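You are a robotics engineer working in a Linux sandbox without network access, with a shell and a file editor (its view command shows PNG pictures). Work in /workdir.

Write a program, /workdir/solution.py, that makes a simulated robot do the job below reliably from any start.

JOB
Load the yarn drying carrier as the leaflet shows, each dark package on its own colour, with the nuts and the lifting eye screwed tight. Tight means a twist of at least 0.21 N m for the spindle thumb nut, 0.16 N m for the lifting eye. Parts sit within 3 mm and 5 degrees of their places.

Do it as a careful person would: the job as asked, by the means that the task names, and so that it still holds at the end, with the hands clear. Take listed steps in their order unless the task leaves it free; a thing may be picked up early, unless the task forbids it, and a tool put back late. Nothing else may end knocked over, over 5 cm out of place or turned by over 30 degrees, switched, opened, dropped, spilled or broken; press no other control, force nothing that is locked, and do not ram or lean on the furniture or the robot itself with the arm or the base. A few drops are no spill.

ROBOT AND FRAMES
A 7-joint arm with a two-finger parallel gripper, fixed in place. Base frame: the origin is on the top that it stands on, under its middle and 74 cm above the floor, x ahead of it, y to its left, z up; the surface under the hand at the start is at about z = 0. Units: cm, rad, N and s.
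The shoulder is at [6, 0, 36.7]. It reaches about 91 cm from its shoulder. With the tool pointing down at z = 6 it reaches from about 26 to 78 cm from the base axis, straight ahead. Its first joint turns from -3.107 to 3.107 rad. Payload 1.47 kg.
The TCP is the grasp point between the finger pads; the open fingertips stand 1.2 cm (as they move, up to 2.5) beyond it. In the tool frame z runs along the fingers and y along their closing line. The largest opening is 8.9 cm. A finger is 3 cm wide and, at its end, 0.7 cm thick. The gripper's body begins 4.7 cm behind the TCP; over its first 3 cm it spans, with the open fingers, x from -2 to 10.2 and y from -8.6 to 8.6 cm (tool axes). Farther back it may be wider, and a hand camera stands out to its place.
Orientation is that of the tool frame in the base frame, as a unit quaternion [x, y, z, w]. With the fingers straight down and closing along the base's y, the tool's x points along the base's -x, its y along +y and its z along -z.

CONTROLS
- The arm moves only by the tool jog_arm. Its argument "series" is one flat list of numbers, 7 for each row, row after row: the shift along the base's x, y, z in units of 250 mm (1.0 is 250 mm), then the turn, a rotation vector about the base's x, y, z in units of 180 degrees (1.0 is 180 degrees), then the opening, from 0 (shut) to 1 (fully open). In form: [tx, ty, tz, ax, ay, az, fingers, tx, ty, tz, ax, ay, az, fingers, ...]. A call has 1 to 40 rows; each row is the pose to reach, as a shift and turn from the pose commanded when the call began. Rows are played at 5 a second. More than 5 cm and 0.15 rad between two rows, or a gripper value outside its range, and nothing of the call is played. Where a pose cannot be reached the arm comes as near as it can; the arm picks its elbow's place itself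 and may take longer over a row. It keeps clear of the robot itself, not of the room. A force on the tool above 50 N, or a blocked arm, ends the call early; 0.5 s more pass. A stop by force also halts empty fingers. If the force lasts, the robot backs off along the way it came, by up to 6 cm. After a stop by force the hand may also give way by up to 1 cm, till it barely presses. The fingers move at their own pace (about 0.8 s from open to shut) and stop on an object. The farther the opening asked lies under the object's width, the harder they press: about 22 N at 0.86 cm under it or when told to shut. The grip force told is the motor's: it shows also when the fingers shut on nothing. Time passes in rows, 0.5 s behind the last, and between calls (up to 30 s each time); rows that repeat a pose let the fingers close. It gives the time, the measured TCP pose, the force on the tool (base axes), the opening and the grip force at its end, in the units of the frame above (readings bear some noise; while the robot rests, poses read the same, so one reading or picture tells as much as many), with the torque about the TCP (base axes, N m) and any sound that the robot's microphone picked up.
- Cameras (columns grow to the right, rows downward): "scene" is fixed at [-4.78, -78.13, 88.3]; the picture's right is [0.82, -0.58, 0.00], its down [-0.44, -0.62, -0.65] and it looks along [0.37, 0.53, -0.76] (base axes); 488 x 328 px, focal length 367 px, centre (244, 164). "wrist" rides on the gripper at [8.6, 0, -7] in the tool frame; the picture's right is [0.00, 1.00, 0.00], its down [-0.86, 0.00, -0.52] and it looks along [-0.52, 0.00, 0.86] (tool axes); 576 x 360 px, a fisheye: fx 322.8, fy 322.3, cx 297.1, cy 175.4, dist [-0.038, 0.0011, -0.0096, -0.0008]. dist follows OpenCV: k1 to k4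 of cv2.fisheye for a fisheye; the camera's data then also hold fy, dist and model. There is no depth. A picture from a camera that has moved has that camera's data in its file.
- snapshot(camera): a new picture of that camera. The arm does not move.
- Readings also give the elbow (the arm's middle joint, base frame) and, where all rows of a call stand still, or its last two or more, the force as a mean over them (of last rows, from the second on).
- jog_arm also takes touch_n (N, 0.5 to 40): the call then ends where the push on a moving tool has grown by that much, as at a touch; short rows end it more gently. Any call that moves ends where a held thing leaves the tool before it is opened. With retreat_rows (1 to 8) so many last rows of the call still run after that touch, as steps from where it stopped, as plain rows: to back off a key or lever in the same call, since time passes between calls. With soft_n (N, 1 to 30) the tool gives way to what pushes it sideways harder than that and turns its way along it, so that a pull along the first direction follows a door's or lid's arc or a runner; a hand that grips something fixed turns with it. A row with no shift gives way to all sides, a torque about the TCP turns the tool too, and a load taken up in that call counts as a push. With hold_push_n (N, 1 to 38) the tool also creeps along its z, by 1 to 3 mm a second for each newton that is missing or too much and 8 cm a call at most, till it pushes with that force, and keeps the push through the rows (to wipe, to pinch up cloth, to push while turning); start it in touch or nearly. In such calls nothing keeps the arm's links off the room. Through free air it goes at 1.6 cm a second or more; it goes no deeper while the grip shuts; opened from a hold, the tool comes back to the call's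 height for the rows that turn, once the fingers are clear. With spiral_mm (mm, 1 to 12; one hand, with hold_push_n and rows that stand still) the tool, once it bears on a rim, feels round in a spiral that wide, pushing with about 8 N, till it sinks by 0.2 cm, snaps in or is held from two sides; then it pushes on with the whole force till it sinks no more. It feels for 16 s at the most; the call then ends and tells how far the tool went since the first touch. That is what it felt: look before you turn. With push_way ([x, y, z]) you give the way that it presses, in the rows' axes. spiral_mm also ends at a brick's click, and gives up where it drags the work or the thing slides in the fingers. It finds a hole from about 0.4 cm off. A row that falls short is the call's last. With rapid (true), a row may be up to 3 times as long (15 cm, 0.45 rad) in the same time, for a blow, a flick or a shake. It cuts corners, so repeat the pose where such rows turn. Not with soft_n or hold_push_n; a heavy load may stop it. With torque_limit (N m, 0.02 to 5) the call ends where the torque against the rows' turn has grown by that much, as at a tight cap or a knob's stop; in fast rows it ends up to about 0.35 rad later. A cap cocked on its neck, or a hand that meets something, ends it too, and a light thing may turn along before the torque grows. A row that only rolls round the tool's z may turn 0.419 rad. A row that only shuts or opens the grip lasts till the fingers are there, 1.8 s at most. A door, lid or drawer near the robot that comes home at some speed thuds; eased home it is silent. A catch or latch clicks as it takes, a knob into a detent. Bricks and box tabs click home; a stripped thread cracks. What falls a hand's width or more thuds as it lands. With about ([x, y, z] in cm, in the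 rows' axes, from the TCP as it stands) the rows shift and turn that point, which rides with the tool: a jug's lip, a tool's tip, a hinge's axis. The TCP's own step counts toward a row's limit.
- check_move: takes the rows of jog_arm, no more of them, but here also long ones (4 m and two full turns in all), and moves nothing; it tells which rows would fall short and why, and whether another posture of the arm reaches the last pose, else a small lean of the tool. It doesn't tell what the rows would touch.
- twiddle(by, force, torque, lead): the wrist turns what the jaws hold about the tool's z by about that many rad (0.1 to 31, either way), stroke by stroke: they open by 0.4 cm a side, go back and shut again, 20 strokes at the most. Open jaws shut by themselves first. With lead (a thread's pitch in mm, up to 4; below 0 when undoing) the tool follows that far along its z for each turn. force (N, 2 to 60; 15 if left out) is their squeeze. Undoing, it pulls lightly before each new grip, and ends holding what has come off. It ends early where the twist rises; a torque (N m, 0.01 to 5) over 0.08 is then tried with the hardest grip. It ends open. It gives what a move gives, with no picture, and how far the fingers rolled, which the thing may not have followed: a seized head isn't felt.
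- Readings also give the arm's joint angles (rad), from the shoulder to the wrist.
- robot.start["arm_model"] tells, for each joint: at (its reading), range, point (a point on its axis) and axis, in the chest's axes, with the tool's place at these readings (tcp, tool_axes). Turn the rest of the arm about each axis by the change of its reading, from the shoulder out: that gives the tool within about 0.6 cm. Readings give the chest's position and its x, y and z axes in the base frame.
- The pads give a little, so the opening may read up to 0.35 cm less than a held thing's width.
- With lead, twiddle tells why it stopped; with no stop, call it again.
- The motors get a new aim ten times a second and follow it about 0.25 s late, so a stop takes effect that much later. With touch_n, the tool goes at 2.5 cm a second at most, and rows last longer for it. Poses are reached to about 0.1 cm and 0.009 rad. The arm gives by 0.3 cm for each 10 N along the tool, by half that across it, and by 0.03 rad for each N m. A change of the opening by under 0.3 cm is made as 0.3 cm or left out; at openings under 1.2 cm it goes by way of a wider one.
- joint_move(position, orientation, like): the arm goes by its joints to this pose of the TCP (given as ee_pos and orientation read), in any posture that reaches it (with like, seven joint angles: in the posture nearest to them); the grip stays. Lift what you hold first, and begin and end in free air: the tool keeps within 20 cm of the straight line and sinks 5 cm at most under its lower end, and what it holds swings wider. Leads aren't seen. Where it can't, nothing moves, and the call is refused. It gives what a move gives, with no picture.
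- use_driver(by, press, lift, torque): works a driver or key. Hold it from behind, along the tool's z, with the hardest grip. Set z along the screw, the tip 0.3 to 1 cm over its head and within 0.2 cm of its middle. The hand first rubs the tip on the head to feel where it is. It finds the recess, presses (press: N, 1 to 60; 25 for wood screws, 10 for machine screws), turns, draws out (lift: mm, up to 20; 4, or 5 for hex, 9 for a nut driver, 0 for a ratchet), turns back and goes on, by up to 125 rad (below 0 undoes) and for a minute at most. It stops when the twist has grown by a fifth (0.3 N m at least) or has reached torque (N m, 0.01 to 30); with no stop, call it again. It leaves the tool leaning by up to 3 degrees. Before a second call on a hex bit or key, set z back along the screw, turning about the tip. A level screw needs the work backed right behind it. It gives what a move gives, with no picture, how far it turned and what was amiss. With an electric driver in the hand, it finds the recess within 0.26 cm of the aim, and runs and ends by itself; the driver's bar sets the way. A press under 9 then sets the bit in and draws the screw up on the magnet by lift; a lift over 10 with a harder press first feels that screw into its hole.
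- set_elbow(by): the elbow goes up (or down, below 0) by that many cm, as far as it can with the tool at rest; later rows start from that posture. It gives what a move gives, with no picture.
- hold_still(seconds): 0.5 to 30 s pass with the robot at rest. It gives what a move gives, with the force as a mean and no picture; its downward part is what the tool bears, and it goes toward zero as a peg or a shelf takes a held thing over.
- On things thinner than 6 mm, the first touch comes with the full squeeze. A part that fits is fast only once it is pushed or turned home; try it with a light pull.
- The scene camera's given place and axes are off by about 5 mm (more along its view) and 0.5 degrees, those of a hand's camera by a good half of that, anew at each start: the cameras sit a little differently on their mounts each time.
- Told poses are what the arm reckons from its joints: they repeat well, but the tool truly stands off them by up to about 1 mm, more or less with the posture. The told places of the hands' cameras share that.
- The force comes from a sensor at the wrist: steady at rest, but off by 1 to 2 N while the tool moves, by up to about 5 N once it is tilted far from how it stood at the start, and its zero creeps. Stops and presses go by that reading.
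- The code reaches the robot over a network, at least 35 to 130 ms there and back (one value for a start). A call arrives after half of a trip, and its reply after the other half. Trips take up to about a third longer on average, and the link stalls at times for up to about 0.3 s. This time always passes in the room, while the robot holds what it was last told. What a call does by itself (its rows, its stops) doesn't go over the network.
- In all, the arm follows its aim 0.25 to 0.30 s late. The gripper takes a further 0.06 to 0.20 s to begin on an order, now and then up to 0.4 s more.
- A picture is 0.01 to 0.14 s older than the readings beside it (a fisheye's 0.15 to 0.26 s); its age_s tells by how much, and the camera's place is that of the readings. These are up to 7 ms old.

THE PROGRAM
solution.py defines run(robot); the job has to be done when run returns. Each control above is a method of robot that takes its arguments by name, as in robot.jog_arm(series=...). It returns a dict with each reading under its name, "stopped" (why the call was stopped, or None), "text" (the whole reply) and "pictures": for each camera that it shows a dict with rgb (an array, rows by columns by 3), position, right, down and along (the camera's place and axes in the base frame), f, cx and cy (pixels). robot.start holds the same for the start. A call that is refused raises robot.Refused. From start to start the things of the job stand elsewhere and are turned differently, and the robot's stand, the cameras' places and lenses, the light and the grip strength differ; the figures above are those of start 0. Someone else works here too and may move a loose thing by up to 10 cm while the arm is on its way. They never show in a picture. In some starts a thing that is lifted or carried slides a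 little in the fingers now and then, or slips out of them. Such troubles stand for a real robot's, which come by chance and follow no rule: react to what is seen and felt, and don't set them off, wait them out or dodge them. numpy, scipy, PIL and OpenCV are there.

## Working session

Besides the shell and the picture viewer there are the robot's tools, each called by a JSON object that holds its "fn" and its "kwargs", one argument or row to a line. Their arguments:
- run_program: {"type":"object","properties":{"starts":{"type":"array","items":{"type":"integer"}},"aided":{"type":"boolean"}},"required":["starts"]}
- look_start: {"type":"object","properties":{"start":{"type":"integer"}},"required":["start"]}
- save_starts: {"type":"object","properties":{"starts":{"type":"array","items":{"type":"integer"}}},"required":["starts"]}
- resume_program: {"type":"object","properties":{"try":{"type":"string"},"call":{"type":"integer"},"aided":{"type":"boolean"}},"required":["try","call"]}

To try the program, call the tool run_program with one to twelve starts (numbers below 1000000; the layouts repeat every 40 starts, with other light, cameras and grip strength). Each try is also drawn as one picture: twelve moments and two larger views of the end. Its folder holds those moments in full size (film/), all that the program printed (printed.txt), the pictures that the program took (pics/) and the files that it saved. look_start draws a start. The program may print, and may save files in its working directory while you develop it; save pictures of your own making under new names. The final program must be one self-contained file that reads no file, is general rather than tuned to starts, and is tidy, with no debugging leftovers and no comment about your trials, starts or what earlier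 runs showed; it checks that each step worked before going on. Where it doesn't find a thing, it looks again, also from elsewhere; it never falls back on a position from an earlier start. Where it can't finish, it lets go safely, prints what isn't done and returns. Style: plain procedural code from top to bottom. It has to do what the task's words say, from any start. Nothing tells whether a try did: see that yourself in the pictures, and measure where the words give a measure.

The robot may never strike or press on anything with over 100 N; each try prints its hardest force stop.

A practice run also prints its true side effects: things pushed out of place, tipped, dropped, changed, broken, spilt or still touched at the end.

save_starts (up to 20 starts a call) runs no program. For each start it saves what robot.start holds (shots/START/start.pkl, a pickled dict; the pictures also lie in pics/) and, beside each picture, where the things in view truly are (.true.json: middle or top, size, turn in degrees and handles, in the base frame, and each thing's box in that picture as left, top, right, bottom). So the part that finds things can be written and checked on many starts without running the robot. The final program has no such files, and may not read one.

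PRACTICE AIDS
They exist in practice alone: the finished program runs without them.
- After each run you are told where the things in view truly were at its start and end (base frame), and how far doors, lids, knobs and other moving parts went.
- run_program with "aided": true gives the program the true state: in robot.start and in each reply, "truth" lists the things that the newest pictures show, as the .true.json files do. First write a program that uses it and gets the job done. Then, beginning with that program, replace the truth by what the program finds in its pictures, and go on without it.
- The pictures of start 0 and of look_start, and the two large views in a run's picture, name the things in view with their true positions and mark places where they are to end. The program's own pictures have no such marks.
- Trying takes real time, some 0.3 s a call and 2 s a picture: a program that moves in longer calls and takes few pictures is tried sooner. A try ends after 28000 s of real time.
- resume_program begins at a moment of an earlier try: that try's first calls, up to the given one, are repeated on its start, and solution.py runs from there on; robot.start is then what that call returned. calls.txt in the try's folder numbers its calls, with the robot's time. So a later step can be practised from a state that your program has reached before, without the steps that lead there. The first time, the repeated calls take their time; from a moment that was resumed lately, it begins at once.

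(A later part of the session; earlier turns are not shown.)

```bash
cd /workdir; cat dev/k2.py dev/k2b.py
```

```text
# ---------------------------------------------------------------- seeing

CAMERA = {"mount": np.zeros(6), "white": np.full(3, 180.0)}  # both are measured on the first pictures
# Colours: least and greatest hue in degrees, saturation, and brightness against the table's.
COLOURS = {"red": (345, 371, 0.45, 1, 0.2, 9), "pink": (305, 348, 0.17, 0.55, 0.3, 9), "orange": (12, 36, 0.45, 1, 0.3, 9),
           "yellow": (38, 64, 0.45, 1, 0.3, 9), "brass": (20, 60, 0.25, 1, 0.25, 9), "green": (105, 162, 0.35, 1, 0.15, 9),
           "blue": (216, 250, 0.52, 1, 0.15, 9), "white": (0, 360, 0, 0.16, 0.4, 9), "steel": (0, 360, 0, 0.27, 0.3, 9),
           "dark": (0, 360, 0, 0.45, 0, 0.48), "core": (0, 360, 0, 0.4, 0, 0.68), "tray": (190, 222, 0.17, 0.5, 0.4, 9),
           "green ring": (105, 162, 0.13, 1, 0.15, 9), "blue ring": (216, 255, 0.13, 1, 0.15, 9),
           "red ring": (340, 375, 0.13, 1, 0.2, 9)}


def camera(pic, mount=None):
    mount = CAMERA["mount"] if mount is None else mount
    axes = np.array([pic["right"], pic["down"], pic["along"]])
    return pic["position"] + mount[:3] @ axes, cv2.Rodrigues(mount[3:])[0] @ axes


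def bent(pic, angle):
    return 1 + sum(k * angle ** (2 * i + 2) for i, k in enumerate(pic["dist"]))


def project(pic, points, mount=None):
    eye, axes = camera(pic, mount)
    v = (points - eye) @ axes.T
    off = np.hypot(v[..., 0], v[..., 1]) + 1e-9
    angle = np.minimum(np.arctan2(off, v[..., 2]), 1.35)
    return v[..., :2] * (angle * bent(pic, angle) / off)[..., None] * [pic["f"], pic["fy"]] + [pic["cx"], pic["cy"]]


def rays(pic, pixels):
    flat = (pixels - np.array([pic["cx"], pic["cy"]])) / [pic["f"], pic["fy"]]
    angle = length(flat)
    for _ in range(8):
        angle = length(flat) / bent(pic, angle)
    return np.concatenate([unit(flat) * np.sin(angle)[..., None], np.cos(angle)[..., None]], -1) @ camera(pic)[1]


def sample(pic, pixels):
    """Colours at a table of pixels, with the table top as white."""
    u, v = np.moveaxis(pixels.astype(np.float32), -1, 0)
    colours = cv2.remap(pic["rgb"].astype(np.float32), u, v, cv2.INTER_LINEAR, borderMode=cv2.BORDER_REPLICATE)
    return colours / CAMERA["white"].astype(np.float32)


def table_colour(pics):
    pixels = np.concatenate([pic["rgb"][::4, ::4].reshape(-1, 3) for pic in pics]).astype(float)
    bright = pixels.mean(1) > np.percentile(pixels.mean(1), 55)
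    return np.median(pixels[bright & (np.ptp(pixels, axis=1) < 0.25 * pixels.max(1))], 0)


def coloured(colours, name):
    hue, sat, bright = np.moveaxis(cv2.cvtColor(colours, cv2.COLOR_RGB2HSV), -1, 0)
    h0, h1, s0, s1, b0, b1 = COLOURS[name]
    return ((hue - h0) % 360 <= h1 - h0) & (sat >= s0) & (sat <= s1) & (bright >= b0) & (bright <= b1)


def in_sight(pic, points):
    """Which points lie in the picture and not behind the fingers or the balls listed as hiding things."""
    pixels, eye = project(pic, points), camera(pic)[0]
    inside = ((pixels > 3) & (pixels < np.array(pic["rgb"].shape[1::-1]) - 4)).all(-1)
    balls = pic["hiders"]
    way, far = unit(points - eye), length(points - eye)
    along = way @ (balls[:, :3] - eye).T
    behind = (length(balls[:, :3] - eye) ** 2 - along ** 2 < balls[:, 3] ** 2) & (along < far[..., None])
    return inside & ~behind.any(-1)


def masked(pic, balls):
    return dict(pic, hiders=np.concatenate([pic["hiders"], np.reshape(balls, (-1, 4))]))


def around(centre, radius, count=32):
    angle = np.arange(count) * 2 * np.pi / count
    return centre + radius * np.stack([np.cos(angle), np.sin(angle), 0 * angle], -1)


def share(pic, points, name):
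    """The share of the visible points that have a colour."""
    seen = in_sight(pic, points)
    return (coloured(sample(pic, project(pic, points)[None]), name)[0] & seen).sum() / max(seen.sum(), len(seen) / 2)


def plan_view(pic, centre, half, step):
    """The picture as a map of the level plane through centre, and the place of each of its pixels."""
    ticks = np.arange(-half, half, step)
    grid = centre + np.stack([*np.meshgrid(ticks, ticks), np.zeros((len(ticks),) * 2)], -1)
    return sample(pic, project(pic, grid)), grid


def circles(pic, z, radii):
    """Places on the level z round which edges of all these radii run, the clearest first."""
    eye, axes = camera(pic)
    depth = eye[2] - z
    step = np.clip(depth / 330, 0.06, 0.13)
    view, grid = plan_view(pic, eye + axes[2] * depth / -axes[2, 2], min(1.3 * depth, 50), step)
    view = cv2.GaussianBlur(view, (0, 0), 0.8)
    gx, gy = cv2.Sobel(view, -1, 1, 0) / 8, cv2.Sobel(view, -1, 0, 1) / 8
    power = (gx * gx + gy * gy).sum(2) + 0.0004
    field = (gx * gx - gy * gy).sum(2) / power, 2 * (gx * gy).sum(2) / power
    ticks = np.arange(-int(max(radii) / step) - 3, int(max(radii) / step) + 4)
    x, y = np.meshgrid(ticks, ticks)
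    bands = [np.exp(-(np.hypot(x, y) - r / step) ** 2 / 2) for r in radii]
    band, angle = sum(b / b.sum() for b in bands) / len(radii), 2 * np.arctan2(y, x)
    score = sum(cv2.filter2D(f, -1, (band * wave(angle)).astype(np.float32)) for f, wave in zip(field, (np.cos, np.sin)))
    peak = (score > 0.36) & (score >= cv2.dilate(score, np.ones((15, 15))))
    return [(grid[peak][i], score[peak][i]) for i in np.argsort(-score[peak])[:40]]


def rim(radius, z, side=0, tube=0.0, count=40):
    """Edge rows for a circle: point, tangent, outward direction, rounding, and the side that shows it (0: both)."""
    out = around(np.zeros(3), 1.0, count)
    return np.column_stack([radius * out + z * UP, np.cross(UP, out), out, np.full(count, tube), np.full(count, side)])


def flanks(radius, low, high, count):
    """Edge rows for the two outlines of a cylinder."""
    return np.array([[0, 0, z, *UP, 0, 0, 0, s * radius, 0] for z in np.linspace(low, high, count) for s in (1, -1)])


def edge_points(pic, model, place, turn):
    """Where a part's edges lie as seen in a picture, their tangents, and which of them face the camera."""
    points, tangent, out = place + model[:, :3] @ turn.T, model[:, 3:6] @ turn.T, model[:, 6:9] @ turn.T
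    way = points - camera(pic)[0]
    across = unit(np.cross(tangent, way))
    across *= np.where((across * out).sum(1) < 0, -1, 1)[:, None]
    return points + across * model[:, 9:10], tangent, model[:, 10] * (unit(way) * out).sum(1) <= 0


def match_edges(pic, model, place, turn, window):
    """Search across each predicted edge; gives the rows seen, the edges' pixels, normals and strengths."""
    points, tangent, facing = edge_points(pic, model, place, turn)
    rows = np.flatnonzero(facing & in_sight(pic, points))
    if len(rows) < 4:
        return rows[:0], np.zeros((0, 2)), np.zeros((0, 2)), np.zeros(0)
    pixels = project(pic, points[rows])
    along = unit(project(pic, points[rows] + 0.05 * tangent[rows]) - pixels)
    normal = along[:, ::-1] * [-1, 1]
    steps = np.arange(-2 * window - 2, 2 * window + 2.01, 0.5)
    line = pixels[:, None] + steps[:, None] * normal[:, None]
    colours = np.sqrt(sum(sample(pic, line + s * along[:, None]) for s in (-1, 0, 1)) / 3 + 0.05)
    slope = length(cv2.GaussianBlur(colours[:, 2:] - colours[:, :-2], (5, 1), 1.0))
    ridge = (slope[:, 1:-1] >= slope[:, :-2]) & (slope[:, 1:-1] >= slope[:, 2:])
    best = np.argmax(ridge * slope[:, 1:-1] * np.exp(-(steps[2:-2] / window) ** 2 / 2), 1) + 1
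    before, top, after = (slope[np.arange(len(rows)), best + k] for k in (-1, 0, 1))
    shift = steps[best + 1] + np.clip(0.25 * (after - before) / (2 * top - before - after + 1e-9), -0.5, 0.5)
    return rows, pixels + shift[:, None] * normal, normal, np.clip(top / 0.05, 0, 1)


def fit(pics, model, place, turn, give, windows=(3, 2, 1.2)):
    """Lay a part's edges on the pictures. give: how far it may be off along the base's axes and about its own.

    Gives the place, the axes, and the share of the edges in sight that were found where they belong."""
    give = np.maximum(give, 1e-4)

    def pose(x):
        return place + x[:3] * give[:3], turn @ cv2.Rodrigues(x[3:] * give[3:])[0]

    def misses(x):
        return np.concatenate([((project(pic, edge_points(pic, model[rows], *pose(x))[0]) - pixels) * normal).sum(1)
                               for pic, (rows, pixels, normal, _) in zip(pics, matches)])

    x = np.zeros(6)
    for window in windows:
        matches = [match_edges(pic, model, *pose(x), window) for pic in pics]
        strength = np.concatenate([m[3] for m in matches])
        if len(strength) < 12:
            return place, turn, 0.0
        for _ in range(4):
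            miss = misses(x)
            jac = np.stack([(misses(x + d) - miss) / 1e-3 for d in 1e-3 * np.eye(6)], 1)
            weight = strength / (1 + (2 * miss / window) ** 2) ** 2
            x = x - np.linalg.solve(jac.T * weight @ jac + np.eye(6), jac.T * weight @ miss + x)
    return *pose(x), (strength * np.exp(-misses(x) ** 2 / 2)).mean()


def shifted(model, by):
    return model + np.concatenate([by, np.zeros(8)])


# Each kind of part: its height, the edges that it shows, and the radii of those on its top.
SHAPES = {
    "package": dict(height=5.8, radius=2.85, tops=[1.6], edges=np.concatenate([
        rim(1.62, 5.8, -1), rim(1.6, 5.46, 1), rim(0.82, 5.64, count=24), rim(2.35, 4.93, -1, 0.5), rim(2.3, 1.15, 1, 0.5),
        flanks(2.85, 1.5, 4.5, 8)])),
    "spacer": dict(height=1.2, radius=2.43, tops=[2.4, 0.9], edges=np.concatenate([
        rim(2.4, 1.2, -1), rim(0.87, 1.05, count=30), rim(2.4, 0.05, 1)])),
    "plate": dict(height=1.2, radius=2.62, tops=[2.55, 1.35, 0.8], edges=np.concatenate([
        rim(2.3, 0.57, -1, 0.3), rim(1.36, 1.2, count=30), rim(0.85, 1.16, count=30), rim(2.3, 0.3, 1, 0.3)])),
    "nut": dict(height=1.7, radius=1.55, tops=[0.65], edges=np.concatenate([rim(0.65, 1.7), rim(0.4, 1.7, count=24)])),
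    "seat": dict(height=0.0, radius=3.4, tops=[3.4, 2.0], edges=np.concatenate([rim(3.4, 0), rim(2.0, 0, count=30)]))}
DISC_Z, SEAT_Z = 2.7, 3.0  # the carrier's top with the rings on it, and the bosses that bear the packages
DARK, PALE = ("green", "blue", "red"), ("yellow", "white", "pink")  # by spindle, counter-clockwise from above


def recognise(pic, kind, top):
    """The name of the part whose top is centred there, if the colours round it suit the kind."""
    if kind == "package":
        shares = {name: share(pic, around(top - 0.4 * UP, 2.25), name) for name in DARK + PALE}
        name = max(shares, key=shares.get)
        return name if shares[name] > 0.55 and share(pic, around(top, 1.3), "core") > 0.6 else None
    if kind == "seat":
        shares = {name: share(pic, around(top, 2.7), name + " ring") for name in DARK}
        name = max(shares, key=shares.get)
        return name if shares[name] > 0.55 and share(pic, around(top, 3.9), name + " ring") < 0.4 else None
    bands = {"spacer": [(1.3, "orange"), (2.0, "orange")], "plate": [(1.1, "steel"), (2.0, "steel")],
             "nut": [(0.5, "brass"), (1.05, "dark")]}[kind]
    return kind if min(share(pic, around(top, radius), name) for radius, name in bands) > 0.5 else None


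def sightings(pic, kind, floor):
    """The upright parts of one kind that stand at about that height in a picture."""
    shape, found = SHAPES[kind], []
    for top, score in circles(pic, floor + shape["height"], shape["tops"]):
        name = recognise(pic, kind, top)
        if name:
            place, _, quality = fit([pic], shape["edges"], top - shape["height"] * UP, np.eye(3), [1, 1, 0.3, 0, 0, 0])
            if quality > 0.6:
                found.append(dict(kind=kind, name=name, place=place, merit=score * (quality - 0.5), pic=pic,
                                  pixel=project(pic, place + shape["height"] * UP)))
    return found


def grouped(found):
    """The sightings of each part put together, the best seen part first."""
    groups = []
    for one in sorted(found, key=lambda s: -s["merit"]):
        same = [g for g in groups if (g[0]["kind"], g[0]["name"]) == (one["kind"], one["name"])
                and length(g[0]["place"] - one["place"]) < 2.4]
        if same:
            same[0].append(one)
        else:
            groups.append([one])
    return sorted(groups, key=lambda g: -sum(s["merit"] for s in g))


def calibrate(groups):
    """Find how the camera sits on its mount, so that the sightings of each part agree."""
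    groups = [g for g in groups if len(g) > 1 and sum(s["merit"] for s in g) > 0.3]
    tops = np.array([g[0]["place"] + SHAPES[g[0]["kind"]]["height"] * UP for g in groups]).reshape(-1, 3)
    seat = np.array([g[0]["kind"] == "seat" for g in groups], bool)
    levels = np.array([SHAPES[g[0]["kind"]]["height"] for g in groups]) + np.where(seat, DISC_Z, 0.4)
    spread = np.array([0.3] * 3 + [0.006] * 3)

    def misses(x):
        points = x[6:].reshape(-1, 3)
        off = [project(s["pic"], p, x[:6] * spread) - s["pixel"] for g, p in zip(groups, points) for s in g]
        return np.concatenate([np.ravel(off) / 0.5, x[:6] / 2, (points[:, 2] - levels) / np.where(seat, 0.05, 0.4)])

    first = np.concatenate([CAMERA["mount"] / spread, tops.ravel()])
    CAMERA["mount"] = least_squares(misses, first, loss="soft_l1", max_nfev=25).x[:6] * spread


def locate(group):
    """The place of a part that its sightings agree on."""
    height = SHAPES[group[0]["kind"]]["height"]
    lhs, rhs = np.diag([0, 0, 0.03]), 0.03 * (group[0]["place"][2] + height) * UP
    for one in group:
        eye, ray = camera(one["pic"])[0], rays(one["pic"], one["pixel"])
        across = (np.eye(3) - np.outer(ray, ray)) * one["merit"] * (60 / length(one["place"] - eye)) ** 2
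        lhs, rhs = lhs + across, rhs + across @ eye
    return np.linalg.solve(lhs, rhs) - height * UP


def clutter(pic, part, yaws):
    """For each yaw of the hand, how much lies where the fingertips would come down beside a low part."""
    view, grid = plan_view(pic, part["place"] + 0.7 * UP, 6.0, 0.1)
    view = cv2.GaussianBlur(np.sqrt(view + 0.05), (0, 0), 1.0)
    edges = np.clip(length(np.concatenate([cv2.Sobel(view, -1, *d) for d in ((1, 0), (0, 1))], 2)) / 0.12 - 0.5, 0, 1)
    local = abs((grid - part["place"]).reshape(-1, 3) @ rz(yaws))
    beside = local[..., 1] - SHAPES[part["kind"]]["radius"]
    prints = (local[..., 0] < 1.7) & (beside > 0.45) & (beside < 1.6)
    return prints @ edges.ravel() / prints.sum(1)


# The lifting eye, about the middle of its ring: z runs up the rod, y through the ring.
EYE_FOOT = 17.8
RING = np.array([[np.sin(a), 0, np.cos(a)] for a in np.linspace(-2.5, 2.5, 22)])
EYE_EDGES = np.concatenate(
    [np.column_stack([1.72 * RING, np.cross([0, 1, 0], RING), RING, np.full(22, tube), np.zeros(22)]) for tube in (0.5, -0.5)]
    + [flanks(0.83, -2.7, -2.3, 2), rim(0.83, -2.85, 1, count=16), flanks(0.55, -13.5, -3.8, 12), flanks(0.9, -17.4, -14.8, 5),
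       rim(0.92, -14.35, -1, count=16)])
EYE_BALLS = np.array([[*p, 0.6] for p in 1.72 * RING[::3]] + [[0, 0, z, 1.0] for z in np.linspace(-16.75, -2.75, 8)])


def blobs(pic, name, least, most):
    """Rays to the patches of one colour, and the angle that each spans."""
    mask = coloured(pic["rgb"].astype(np.float32) / CAMERA["white"].astype(np.float32), name)
    _, _, stats, middles = cv2.connectedComponentsWithStats(mask.astype(np.uint8))
    keep = (stats[:, 4] > least) & (stats[:, 4] < most)
    return rays(pic, middles[keep]), stats[keep, 2:4].max(1) / pic["f"]


def crossings(pics, name, small, large):
    """Points above the table where patches of that colour and size are seen from two sides, the best agreed first."""
    lines = [(camera(pic)[0], ray, span) for pic in pics for ray, span in zip(*blobs(pic, name, 25, 9000))]
    points = []
    for i, (a, u, span) in enumerate(lines):
        for b, v, other_span in lines[:i]:
            if length(a - b) > 4 and u @ v < 0.99:
                s, t = np.linalg.lstsq(np.column_stack([u, -v]), b - a, rcond=None)[0]
                if length(a + s * u - b - t * v) < 0.9 and all(small < w < large for w in (s * span, t * other_span)):
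                    points.append((a + s * u + b + t * v) / 2)
    points, found = np.array([p for p in points if -0.5 < p[2] < 21]).reshape(-1, 3), []
    while len(points) and len(found) < 8:
        near = length(points[:, None] - points) < 1.5
        best = near[np.argmax(near.sum(1))]
        found.append(np.median(points[best], 0))
        points = points[~best]
    return found


def rod_contrast(pic, place, turns):
    """For each way that the eye may point from its ring, how clearly a bar of the rod's width runs there."""
    axis = turns[:, :, 2]
    across = unit(np.cross(axis, place - camera(pic)[0]))
    line = place - axis[:, None] * np.linspace(4.5, 13.5, 14)[:, None]
    points = line[:, :, None] + across[:, None, None] * np.linspace(-0.8, 0.8, 9)[:, None]
    colours = sample(pic, project(pic, points).reshape(len(turns), -1, 2)).reshape(points.shape)
    profile = (colours * in_sight(pic, line)[..., None, None]).mean(1)
    return length(np.diff(profile, axis=1)).sum(1)


def fit_eye(pics, place, turn, give):
    """Lay the eye on the pictures: first its ring, then the way that its rod points, then all of it."""
    place, turn, _ = fit(pics, EYE_EDGES[EYE_EDGES[:, 2] > -4], place, turn, give, (5, 3, 2))
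    steps = [np.linspace(-1.5 * g, 1.5 * g, 2 * int(g / 0.012) + 1) * (g > 0.012) for g in give[3:5]]
    swings = np.stack([*np.meshgrid(*steps), np.zeros((len(steps[1]), len(steps[0])))], -1).reshape(-1, 3)
    turns = turn @ Rotation.from_rotvec(swings).as_matrix()
    contrast = sum(rod_contrast(pic, place, turns) for pic in pics)
    turn = turns[np.argmax(contrast * (1 - 0.05 * length(swings / np.maximum(give[3:], 0.01)) ** 2))]
    return fit(pics, EYE_EDGES, place, turn, give, (2, 1.5, 1.2))


def eye_in(pics):
    """The lifting eye, standing, leaning or lying, or None."""
    yellow = np.concatenate([1.72 * RING, [[x, 0, -2.9] for x in (-0.4, 0, 0.4)] * 2])
    bare = np.concatenate([2.9 * RING[::2], [[0, 0, 0]] * 4, [[0, 0, -4.6]] * 2])
    headings, rolls = (g.ravel() for g in np.meshgrid(np.arange(24) * np.pi / 12, np.arange(12) * np.pi / 12))
    best = dict(quality=0.0)
    for point in crossings(pics, "yellow", 3.0, 8.0):
        lean = 0.0 if point[2] > 16.3 else np.arccos((point[2] - 1.4) / 16.5)
        turns = rz(headings) @ ry(lean) @ rz(rolls)
        places = point + 0.5 * turns[:, :, 2]
        seen = [pic for pic in pics if in_sight(pic, point[None])[0]]
        score = sum(sign * coloured(sample(pic, project(pic, places[:, None] + spots @ turns.transpose(0, 2, 1))), "yellow").mean(1)
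                    for pic in seen for sign, spots in ((1, yellow), (-1, bare))) / max(len(seen), 1)
        for i in np.argsort(-score)[:3] if seen else []:
            if score[i] > 0.3:
                place, turn, quality = fit_eye(seen, places[i], turns[i], [1, 1, 1] + [0.2 if lean else 0.03] * 2 + [0.3])
                if quality > best["quality"]:
                    best = dict(kind="eye", name="eye", place=place, turn=turn, quality=quality, score=score[i])
    return best if best["quality"] > 0.45 else None
```

```bash
cd /workdir; cat dev/k4.py dev/k6.py dev/e2.py dev/e3.py dev/dbg.py dev/vt.py
```

```text
# ---------------------------------------------------------------- what is on the table

LAYERS = [("package", DARK), ("spacer", ("spacer",) * 3), ("package", PALE), ("plate", ("plate",) * 3), ("nut", ("nut",) * 3)]
SPINDLES, TIP_Z, STUD_Z = around(np.zeros(3), 6.5, 3), 18.3, 4.0
YAWS = np.arange(24) * np.pi / 12
PARTS = []  # the loose parts: kind, name, place and axes
CARRIER = {}  # its place and axes
STACKS = ([], [], [])  # the kinds of the parts on each spindle, from below


def spindle(index, z=0.0):
    return CARRIER["place"] + CARRIER["turn"] @ SPINDLES[index] + z * UP


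def stack_top(kinds):
    return SEAT_Z + sum(SHAPES[kind]["height"] for kind in kinds)


def middle(part):
    return part["place"] + (0 if part["kind"] == "eye" else SHAPES[part["kind"]]["height"] / 2) * part["turn"][:, 2]


def balls_of(part):
    if part["kind"] == "eye":
        return placed(EYE_BALLS, part["place"], part["turn"])
    return np.array([[*middle(part), SHAPES[part["kind"]]["radius"]]])


def posts_of(part):
    if part["kind"] == "eye":
        return [[x, y, r, z + r] for x, y, z, r in balls_of(part)]
    shape, upright = SHAPES[part["kind"]], abs(part["turn"][2, 2])
    lean, (x, y, z) = np.sqrt(max(1 - upright ** 2, 0)), middle(part)
    return [[x, y, np.hypot(shape["radius"], lean * shape["height"] / 2), z + upright * shape["height"] / 2 + lean * shape["radius"]]]


def obstacles(but_part=None, but_spindle=None):
    """All that stands on the table, as upright posts."""
    posts = [[*ROBOT_POSTS[0, :2], 1, 1]] + [post for part in PARTS if part is not but_part for post in posts_of(part)]
    if CARRIER:
        posts.append([*CARRIER["place"][:2], 10.5, SEAT_Z])
        for i in set(range(3)) - {but_spindle}:
            posts += [[*spindle(i)[:2], 2.85, stack_top(STACKS[i][:4])], [*spindle(i)[:2], 1.55 if "nut" in STACKS[i] else 0.75, TIP_Z + 0.4]]
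    return np.array(posts)


def stack_balls():
    return [[*spindle(i, z), 2.7] for i in range(3) if STACKS[i] for z in np.arange(4.5, stack_top(STACKS[i][:4]) - 1.4, 1.35)]


def spindle_edges(index):
    """The edges at the top of a spindle and of what is on it, about the spindle's axis."""
    kinds = STACKS[index]
    edges = [shifted(SHAPES[kinds[-1]]["edges"], stack_top(kinds[:-1]) * UP) if kinds else rim(2.0, DISC_Z)]
    if len(kinds) < 3:
        edges.append(flanks(0.75, stack_top(kinds) + 1, 16.0, 12))
    if len(kinds) < 5:
        edges.append(flanks(0.4, 17.3, 18.1, 4))
    return np.concatenate(edges)


def fit_carrier(pics, place, turn):
    edges = [rim(10.5, DISC_Z, -1, count=60)]
    edges += [shifted(np.concatenate([rim(3.4, DISC_Z, count=60), spindle_edges(i)]), SPINDLES[i]) for i in range(3)]
    return fit(pics, np.concatenate(edges), place, turn, [1, 1, 0, 0, 0, 0.1], (5, 3, 2, 1.2))


def find_carrier(pics):
    """Look for three coloured rings that lie as the carrier's do; tells whether they were found."""
    ticks, guesses = np.arange(-90, 100, 0.5), []
    grid = np.stack([*np.meshgrid(ticks, ticks), np.full((len(ticks),) * 2, DISC_Z)], -1)
    near = [length(grid - camera(pic)[0]) < 56 for pic in pics]
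    seen = [in_sight(pic, grid[cells]) for pic, cells in zip(pics, near)]
    hits, views = np.zeros((3,) + grid.shape[:2], np.float32), np.full(grid.shape[:2], 0.5, np.float32)
    for pic, cells, clear in zip(pics, near, seen):
        colours = sample(pic, project(pic, grid))
        views[cells] += clear
        for i, name in enumerate(DARK):
            hits[i][cells] += coloured(colours, name + " ring")[cells] * clear
    reach = np.hypot(*np.meshgrid(*[np.arange(-10, 11) / 2] * 2))
    band, margin = (reach > 2.1) & (reach < 3.3), reach > 4.2
    rings = [cv2.filter2D(h / views, -1, band / band.sum() - margin / margin.sum() / 2) for h in hits]
    for yaw in np.arange(48) * np.pi / 24:
        steps = np.round(SPINDLES @ rz(yaw).T * 2).astype(int)
        score = np.min([np.roll(ring, (-dy, -dx), (0, 1)) for ring, (dx, dy, _) in zip(rings, steps)], 0)
        guesses.append((score.max(), grid.reshape(-1, 3)[score.argmax()] * [1, 1, 0], rz(yaw)))
    fits = [fit_carrier(pics, place, turn) for _, place, turn in sorted(guesses, key=lambda g: -g[0])[:3]]
    place, turn, quality = max(fits, key=lambda f: f[2])
    if quality > 0.4:
        CARRIER.update(place=place, turn=turn)
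    return quality > 0.4


def missing():
    """The names of the parts that are still to be loaded but have not been seen."""
    names = [names[i] for level, (_, names) in enumerate(LAYERS) for i in range(3) if len(STACKS[i]) <= level] + ["eye"]
    for part in PARTS:
        if part["name"] in names:
            names.remove(part["name"])
    return names


def list_parts(pics, groups):
    PARTS.clear()
    for group in groups:
        kind, name = group[0]["kind"], group[0]["name"]
        if kind != "seat" and name in missing() and sum(one["merit"] for one in group) > 0.17:
            part = dict(kind=kind, name=name, place=locate(group), turn=np.eye(3))
            floor = 0.5 * (share(group[0]["pic"], around(part["place"], SHAPES[kind]["radius"] + 1.2), "tray") > 0.4)
            if abs(part["place"][2] - floor) < 0.35:
                part["place"][2] = floor
            steepest = min(group, key=lambda one: length((camera(one["pic"])[0] - one["place"])[:2]) - 20 * one["merit"])
            PARTS.append(dict(part, clutter=np.zeros(len(YAWS)) if kind == "package" else clutter(steepest["pic"], part, YAWS)))
    eye = eye_in(pics)
    if eye:
        PARTS.append(eye)


def ring_of_views(radius, first, last, count):
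    """Spots round the robot, out with the hand one way round and back with it the other way."""
    angles = np.linspace(first, last, count)
    return [(SHOULDER + rz(a) @ [radius, 0, 0], side) for side, some in ((-1, angles[::2]), (1, angles[::-2])) for a in some]


def survey(robot):
    """Look the table over from above and list what is on it; looks from more places as long as something is missing."""
    pics, found, carrier_seen = [], [], False
    for views in (ring_of_views(45, -1.4, 1.2, 8), None, ring_of_views(62, -1.5, 1.4, 8), ring_of_views(30, -1.8, 1.8, 6)):
        if views is None:
            heaps = [[middle(p) for p in PARTS if (p["kind"] in ("package", "eye")) == large] for large in (False, True)]
            views = [(np.mean(heap, 0), side) for heap in heaps if heap for side in (1, -1)]
        elif carrier_seen and not missing():
            break
        fresh = [snap(robot) for target, side in views if view(robot, target, side, obstacles())]
        if not fresh:
            continue
        if not pics and not any(STACKS):
            CAMERA["white"] = table_colour(fresh)
        pics += fresh
        found += [one for pic in fresh for kind in SHAPES
                  for one in sightings(masked(pic, stack_balls()), kind, DISC_Z if kind == "seat" else 0.4)]
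        if not any(STACKS):
            calibrate(grouped(found))
        carrier_seen = carrier_seen or find_carrier(pics)
        list_parts(pics, grouped(found))
    return carrier_seen


# ---------------------------------------------------------------- the lifting eye

def measure_eye(pic):
    """See how the eye sits in the fingers now."""
    place, turn, quality = fit_eye([from_tool(pic)], HELD["place"], HELD["turn"], np.array([0.3, 0.2, 0.3, 0.04, 0.04, 0.1]))
    P('   eye fit', HELD['place'], HELD['turn'][:,2], '->', place, turn[:,2], turn[:,1], quality)
    return True


def free_spots(pic):
    """Places on a tray where nothing lies or stands."""
    eye, axes = camera(pic)
    view, grid = plan_view(pic, eye + axes[2] * (eye[2] - 0.5) / -axes[2, 2], 26, 0.2)
    smooth = cv2.GaussianBlur(np.sqrt(view + 0.05), (0, 0), 0.8)
    edges = length(np.concatenate([cv2.Sobel(smooth, -1, *d) for d in ((1, 0), (0, 1))], 2)) > 0.1
    plain = coloured(view, "tray") & ~edges & in_sight(pic, grid)
    room = cv2.distanceTransform(np.pad(plain, 1).astype(np.uint8), cv2.DIST_L2, 5)[1:-1, 1:-1] * 0.2
    peak = (room > 2.0) & (room >= cv2.dilate(room, np.ones((21, 21))))
    return grid[peak][np.argsort(-room[peak])[:6]]


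def stand_eye(robot, eye, spots):
    """Take the lying eye by its rod and stand it on one of the spots."""
    down = np.array([0, 0.3, 0.45, 0.6, 0.75])
    shift, sign, slant = (g.ravel() for g in np.meshgrid([-8.0, -6.5, -9.5], [1, -1], down))
    frame = rz(np.arctan2(eye["turn"][1, 2], eye["turn"][0, 2])) @ ry(np.arccos(eye["turn"][2, 2]))
    turns = frame @ pointing_down((sign + 1) * np.pi / 2, sign * (np.pi / 2 - slant))
    bite = (0.65 - 0.5 * np.sin(slant)) / np.cos(slant)
    local = np.stack([-sign * np.sign(slant), 0 * bite, finger_reach(1.2) - bite], -1)
    places = eye["place"] + shift[:, None] * frame[:, 2] - np.einsum("nij,nj->ni", turns, local)
    costs = 3 * abs(slant - 0.5) + 0.3 * abs(shift + 8) + 0.5 * (sign < 0)
    posts = obstacles(but_part=eye)
    way = go_to_gate(robot, approaches(NOW["q"], places, turns, costs, 3.0, posts, rise=10), posts)
    P('grip', shift[way['index']], sign[way['index']], slant[way['index']])
    turn = way["turn"]
    jog(robot, [(way["over"], turn)], 3.0)
    snap(robot)
    if not reach_down(robot, way["place"], turn):
        return False
    snap(robot)
    set_fingers(robot, 0.0)
    PARTS[:] = [p for p in PARTS if p is not eye]
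    HELD.update(eye, width=NOW["width"], turn=NOW["turn"].T @ eye["turn"], place=NOW["turn"].T @ (eye["place"] - NOW["place"]) * [1, 0, 1])
    axis = unit(HELD["turn"][:, 2] * [1, 0, 1])
    HELD["turn"] = Rotation.align_vectors([axis], [HELD["turn"][:, 2]])[0].as_matrix() @ HELD["turn"]
    jog(robot, [(NOW["place"] + 3.0 * UP, turn)], stride=0.7)
    measure_eye(snap(robot))
    jog(robot, [(way["over"], turn), (way["gate"], turn)])
    turns = np.tile(rz(YAWS) @ HELD["turn"].T, (len(spots), 1, 1))
    places = np.repeat(spots + EYE_FOOT * UP, len(YAWS), 0) - turns @ HELD["place"]
    way = go_to_gate(robot, approaches(NOW["q"], places, turns, np.repeat(np.arange(len(spots)) * 0.2, len(YAWS)), 5.5, posts, rise=5), posts)
    jog(robot, [(way["over"], way["turn"])], stride=3)
    measure_eye(snap(robot))
    jog(robot, [(way["place"] + UP, way["turn"])], stride=2)
    feel_to(robot, way["place"] - UP, 3, 0.15)
    snap(robot)
    eye = dict(kind="eye", name="eye", place=held_pose()[0], turn=held_pose()[1])
    set_fingers(robot, 5.5)
    HELD.clear()
    PARTS.append(eye)
    snap(robot)
    away = NOW["place"] - 9 * NOW["turn"][:, 2]
    jog(robot, [(away, way["turn"])], stride=2)
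    snap(robot)
    jog(robot, [(np.array([*away[:2], 34]), way["turn"])])
    return True


def take_eye(robot, eye):
    """Take the standing eye by the faces of its ring and lift it."""
    posts = obstacles(but_part=eye)
    turns = pointing_down(np.arctan2(eye["turn"][1, 0], eye["turn"][0, 0]) + np.array([0, np.pi]))
    way = go_to_gate(robot, approaches(NOW["q"], np.tile(eye["place"] + 0.7 * UP, (2, 1)), turns, np.zeros(2), 3.5, posts, rise=7, height=44), obstacles())
    pics = [snap(robot)]
    jog(robot, [(way["over"], way["turn"])], 3.5)
    pics.append(snap(robot))
    place, turn, quality = fit_eye(pics, eye["place"], eye["turn"], np.array([0.5, 0.5, 0.3, 0.02, 0.02, 0.2]))
    P('eye', eye['place'], '->', place, turn[:, 2], turn[:, 0], quality)
    eye.update(place=place, turn=turn)
    along = turn[:, 0] * np.sign(turn[:, 0] @ way["turn"][:, 0])
    turn = pointing_down(np.arctan2(along[1], along[0]))
    if not reach_down(robot, place + 0.7 * UP, turn):
        return False
    snap(robot)
    set_fingers(robot, 0.0)
    PARTS[:] = [p for p in PARTS if p is not eye]
    HELD.update(eye, width=NOW["width"], turn=ry(np.pi), place=NOW["turn"].T @ (eye["place"] - NOW["place"]) * [1, 0, 1])
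    jog(robot, [(NOW["place"] + 3.5 * UP, turn)], stride=0.7)
    measure_eye(snap(robot))
    return jog(robot, [(way["over"], turn), (way["gate"], turn)])


def set_eye(robot):
    posts = obstacles()
    turns = rz(YAWS) @ HELD["turn"].T
    gap = np.cos(3 * (np.arctan2(turns[:, 1, 0], turns[:, 0, 0]) - np.arctan2(CARRIER["turn"][1, 0], CARRIER["turn"][0, 0])))
    places = CARRIER["place"] + (STUD_Z + EYE_FOOT) * UP - turns @ HELD["place"]
    way = go_to_gate(robot, approaches(NOW["q"], places, turns, 3 * (gap + 1), 5.6, posts, rise=17, height=44), posts)
    jog(robot, [(way["over"], way["turn"])])
    measure_eye(snap(robot))
    jog(robot, [(way["place"] + 2.5 * UP, way["turn"])], stride=2)
    pic = snap(robot)
    measure_eye(pic)
    place, turn, quality = fit_carrier([masked(pic, stack_balls())], CARRIER["place"], CARRIER["turn"])
    CARRIER.update(place=place, turn=turn)
    settle(robot, *holding_upright(place + (STUD_Z + EYE_FOOT + 1.0) * UP))
    feel_to(robot, NOW["place"] - 2.5 * UP, 3, 0.2)
    snap(robot)
    note(robot.jog_arm(series=[0.0] * 35, hold_push_n=5, spiral_mm=3, push_way=[0, 0, -1]))
    P('foot', held_pose()[0] - EYE_FOOT * held_pose()[1][:, 2])
    snap(robot)


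def run(robot):
    note(robot.start); NOW["opening"] = 8.9
    rise(robot, 40)
    survey(robot)
    P(CAMERA, CARRIER['place'], [(p['name'], p['place']) for p in PARTS])
    for kind, names in LAYERS:
        for index, name in enumerate(names):
            for attempt in range(2):
                parts = [p for p in PARTS if p["name"] == name]
                if parts and take(robot, parts[0]) and (screw_on if kind == "nut" else slip_on)(robot, index):
                    break
                if HELD and still_holding():
                    print('stuck', name); return
                HELD.clear(); set_fingers(robot, 8.9); rise(robot); survey(robot)
            else:
                print('failed', name); return


def run(robot):
    note(robot.start); NOW["opening"] = 8.9
    rise(robot, 40)
    survey(robot)
    eye = [p for p in PARTS if p['kind'] == 'eye'][0]
    if abs(CARRIER['place'][1] - 13.3) < .5 and eye['place'][2] < 10:
        take(robot, [p for p in PARTS if p['kind'] == 'spacer'][0])
        rng = np.random.default_rng(1); R = []
        for k in range(45):
            t = pointing_down(YAWS); spot = SHOULDER * [1, 1, 0] + rz(rng.uniform(-1, 1)) @ [rng.uniform(25, 45), 0, 34]
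            q, _ = postures(np.tile(spot, (24, 1)), t); q = q[strain(q, 5, obstacles()) < 2]
            q = q[np.argsort(abs(q[:, 2]) + rng.uniform(0, 2.5, len(q)))[:40]]
            q = q[line_costs(np.tile(NOW['q'], (len(q), 1)), q, obstacles(), ()) < 100]
            if not len(q): continue
            g = q[rng.integers(len(q))]; a = NOW['q'].copy(); ok = swing_to(robot, g); ok2 = None
            if not ok: ok2 = [swing_to(robot, a + s * (g - a)) for s in (1/3, 2/3, 1)]
            R.append((a, g, ok, ok2, NOW['q']))
        pickle.dump(R, open('moves.pkl', 'wb')); return
    _VERB[0] = True
    pics = [snap(robot) for side in (1, -1) if view(robot, eye['place'] - 5 * eye['turn'][:, 2], side, obstacles())]
    PARTS[:] = [p for p in PARTS if p is not eye]; eye = eye_in(pics); PARTS.append(eye)
    if eye['turn'][2, 2] < 0.9:
        spots = np.concatenate([free_spots(p) for p in pics]); P(spots)
        stand_eye(robot, eye, spots)
        eye = PARTS.pop()
        pics = [snap(robot) for side in (1, -1) if view(robot, eye['place'], side, np.concatenate([obstacles(), posts_of(eye)]))]
        eye = eye_in(pics); PARTS.append(eye)
        if eye['turn'][2, 2] < 0.9: return
    take_eye(robot, eye)
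    set_eye(robot)
    for k in range(14):
        r = roll(robot, min(np.pi, roll_room(1, obstacles(), 5.6)), NOW['place'], PITCH / 2, step=0.25, torque_limit=0.25); P(r)
        set_fingers(robot, 5.6)
        if k in (0, 5) or r[1]: snap(robot)
        if r[1] and k > 3: break
        roll(robot, -np.pi, NOW['place'])
        set_fingers(robot, 0)
    jog(robot, [(NOW['place'] + 7 * UP, NOW['turn'])]); snap(robot)


import pickle,time
np.set_printoptions(precision=2,suppress=True,linewidth=250)
LOG=[]; _F=open('trace.txt','w'); _D=[0]; _T=[0.0]
def _s(x,n=150):
    if isinstance(x,dict): return '{%s %s}'%(x.get('name',''),_s(x.get('place','')))
    if isinstance(x,tuple): return '('+', '.join(_s(y) for y in x)+')'
    if isinstance(x,np.ndarray) and x.shape==(3,3): return 'z'+str(x[:,2])
    if isinstance(x,(float,np.floating)): return '%.2f'%x
    if isinstance(x,list) and x and isinstance(x[0],dict): return '[%d]'%len(x)
    return str(x)[:n].replace('\n','')
def P(*a): print(' '*_D[0],*a,file=_F,flush=True)
def _trace(name):
    f=globals()[name]
    def g(*a,**k):
        args=' '.join(_s(x,30) for x in a if isinstance(x,(int,str,float,dict)))
        big=name in _BIG
        if big: P('>',name,args,'t=%.0f'%_T[0]); _D[0]+=1
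        try: r=f(*a,**k)
        finally:
            if big: _D[0]-=1
        P('<',name,'' if big else args,'=',_s(r)); return r
    globals()[name]=g
_BIG=[n for n in 'survey take slip_on screw_on run_down hover seated take_eye stand_eye set_eye screw_eye recover stand_up'.split() if n in globals()]
for n in _BIG+[n for n in 'recheck measure_held aim fit_carrier find_carrier reach_down shut_on eye_in missing recognise_top'.split() if n in globals()]: _trace(n)
_snap=snap
def snap(robot):
    p=_snap(robot); p['i']=len(LOG)
    LOG.append(dict(pic=p,p=NOW['place'],R=NOW['turn'],w=NOW['width'],held=dict(HELD),stacks=[list(s) for s in STACKS],carrier=dict(CARRIER),cam=dict(CAMERA),parts=[dict(x) for x in PARTS],t=_T[0],truth=_TR[0]))
    P('snap',len(LOG)-1,NOW['place']); return p
_fit=fit; _LASTFIT=[None]
def fit(*a,**k):
    r=_fit(*a,**k); _LASTFIT[0]=r
    import sys
    who=sys._getframe(1).f_code.co_name
    if who in ('recheck','seated'): P('  fit',who,_s(r))
    return r
_mh=measure_held
def measure_held(pic):
    b=(HELD['place'].copy(),HELD['turn'][:,2].copy()); r=_mh(pic); P('  held',b[0],b[1],'->',HELD['place'],HELD['turn'][:,2]); return r
_gg=go_to_gate
def go_to_gate(robot,ways,posts):
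    w=_gg(robot,ways,posts)
    P('way',len(ways),'None' if w is None else 'rank %d cost %.1f z%s x%s q%s'%([i for i,x in enumerate(ways) if x is w][0],w['cost'],w['turn'][:,2],w['turn'][:,0],w['q'])); return w
_TR=[None]
class _R:
    def __init__(s,r): s.r=r; s.start=r.start; s.Refused=r.Refused; s.n=0
    def __getattr__(s,name):
        def call(**k):
            try: r=getattr(s.r,name)(**k)
            except s.r.Refused as e: P('REFUSED',name,NOW['q'],np.array(k.get('like',0)),str(e)[:60]); raise
            s.n+=name!='check_move'
            _T[0]=r.get('t',_T[0])
            if r.get('truth'): _TR[0]=r['truth']
            o={a:b for a,b in k.items() if a not in('series','position','orientation','like','seconds','camera')}
            if name=='check_move':
                if 'fall short' in r['text']: P('#%d'%s.n,name,r['text'][:200])
            elif name not in('snapshot','hold_still') and (o or r.get('stopped') or r.get('heard') or _VERB[0]):
                ex={a:b for a,b in r.items() if a in('heard','fingers rolled','strokes','the tool went since the first touch') or a.startswith('stopped in')}
                P('#%d'%s.n,name,o or '','p',np.array(r['ee_pos']),'w',r['width'],'F',r['wrist_force'],'T',r['wrist_torque'],'STOP '+str(r['stopped'])[:110] if r.get('stopped') else '',_s(str(ex),200) if ex else '', r['text'][r['text'].find('the twist'):][:70] if name=='twiddle' else '')
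            return r
        return call
_VERB=[False]
_run=run
def run(robot):
    try: _run(_R(robot))
    finally:
        pickle.dump(LOG,open('log.pkl','wb')); print('stacks',[len(s) for s in STACKS],'t %.0f cpu %.0f'%(_T[0],time.process_time()))
import sys,pickle,time; sys.path.insert(0,'/workdir/dev')
for f in ('k0','k1','k2','k2b','k3','k4','k5','k6'): exec(open(f'/workdir/dev/{f}.py').read())
from truth import *
from mont import mont
np.set_printoptions(precision=2,suppress=True,linewidth=200)
def load(run):
    L=pickle.load(open(f'/workdir/runs/{run}/log.pkl','rb')); out=[]
    for l in L:
        if l.get('cam','wrist')!='wrist': out.append(None); continue
        R=l['R'] if 'R' in l else Rotation.from_quat(l['q']).as_matrix()
        b=finger_balls(l.get('w',7)); 
        out.append(dict(l['pic'],place=l['p'],turn=R,truth=l.get('truth'),hiders=np.column_stack([l['p']+b[:,:3]@R.T,b[:,3]+0.2])))
    return out
def white(pics):
    px=np.concatenate([p['rgb'][::4,::4].reshape(-1,3) for p in pics if p]).astype(float)
    s=np.ptp(px,axis=1)/px.max(1).clip(1); b=px.mean(1)
    CAMERA['white']=np.median(px[(s<.25)&(b>np.percentile(b,55))],0)
KIND=lambda t:'package' if 'yarn' in t['name'] else 'spacer' if 'spacer' in t['name'] else 'plate' if 'plate' in t['name'] else 'nut' if 'nut' in t['name'] else 'eye' if 'eye' in t['name'] else 'carrier'
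def tparts(T):
    out=[]
    for t in T:
        k=KIND(t)
        if k=='carrier':
            for nm,a in zip(DARK,np.radians(t['yaw']+np.array([-90,30,150]))): out.append(dict(kind='seat',name=nm,place=np.array([t['centre'][0]+6.5*np.cos(a),t['centre'][1]+6.5*np.sin(a),2.7]),tilt=0))
        elif k!='eye': out.append(dict(kind=k,name=t['name'].split()[0] if k=='package' else k,place=np.array([*t['centre'][:2],t['foot_top_z'][0]]),tilt=t['tilt']))
    return out
def overlay(pic,model,place,turn,half=None,K=4):
    P,_,f=edge_points(pic,model,place,turn); uv=project(pic,P); ok=f&in_sight(pic,P)
    c=uv.mean(0); half=half or int(abs(uv-c).max()*1.25)+4; K=200/half
    M=np.array([[K,0,200-K*c[0]],[0,K,200-K*c[1]]]); im=cv2.warpAffine(pic['rgb'],M,(400,400),flags=cv2.INTER_CUBIC)
    for p in uv[ok]: cv2.circle(im,tuple(int(round(x*4)) for x in (p-c)*K+200),5,(255,0,255),-1,cv2.LINE_AA,2)
    return im
import os
def prepared(run):
    pics=load(run); white(pics); f=f'/workdir/runs/{run}/cal.pkl'
    if not os.path.exists(f):
        CAMERA['mount']=np.zeros(6)
        F=[s for p in pics for k in SHAPES for s in sightings(p,k,2.7 if k=='seat' else .4)]
        G=grouped(F); calibrate(G)
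        for s in F: s['pic']=[i for i,p in enumerate(pics) if p is s['pic']][0]
        pickle.dump((CAMERA['mount'],G),open(f,'wb'))
    CAMERA['mount'],G=pickle.load(open(f,'rb'))
    for g in G:
        for s in g: s['pic']=pics[s['pic']]
    return pics,G
SURV=[f'014_start{n}' for n in [1,2,3,4,6,7,8,9,10,11,14,23]]
def logof(run): return pickle.load(open(f'/workdir/runs/{run}/log.pkl','rb'))
def restore(l):
    NOW.update(place=l['p'],turn=l['R'],width=l['w']); HELD.clear(); HELD.update(l['held']); CAMERA.update(l['cam']); CARRIER.clear(); CARRIER.update(l['carrier'])
    for a,b in zip(STACKS,l['stacks']): a[:]=b
    PARTS[:]=[dict(p) for p in l['parts']]
    return l['pic']
```

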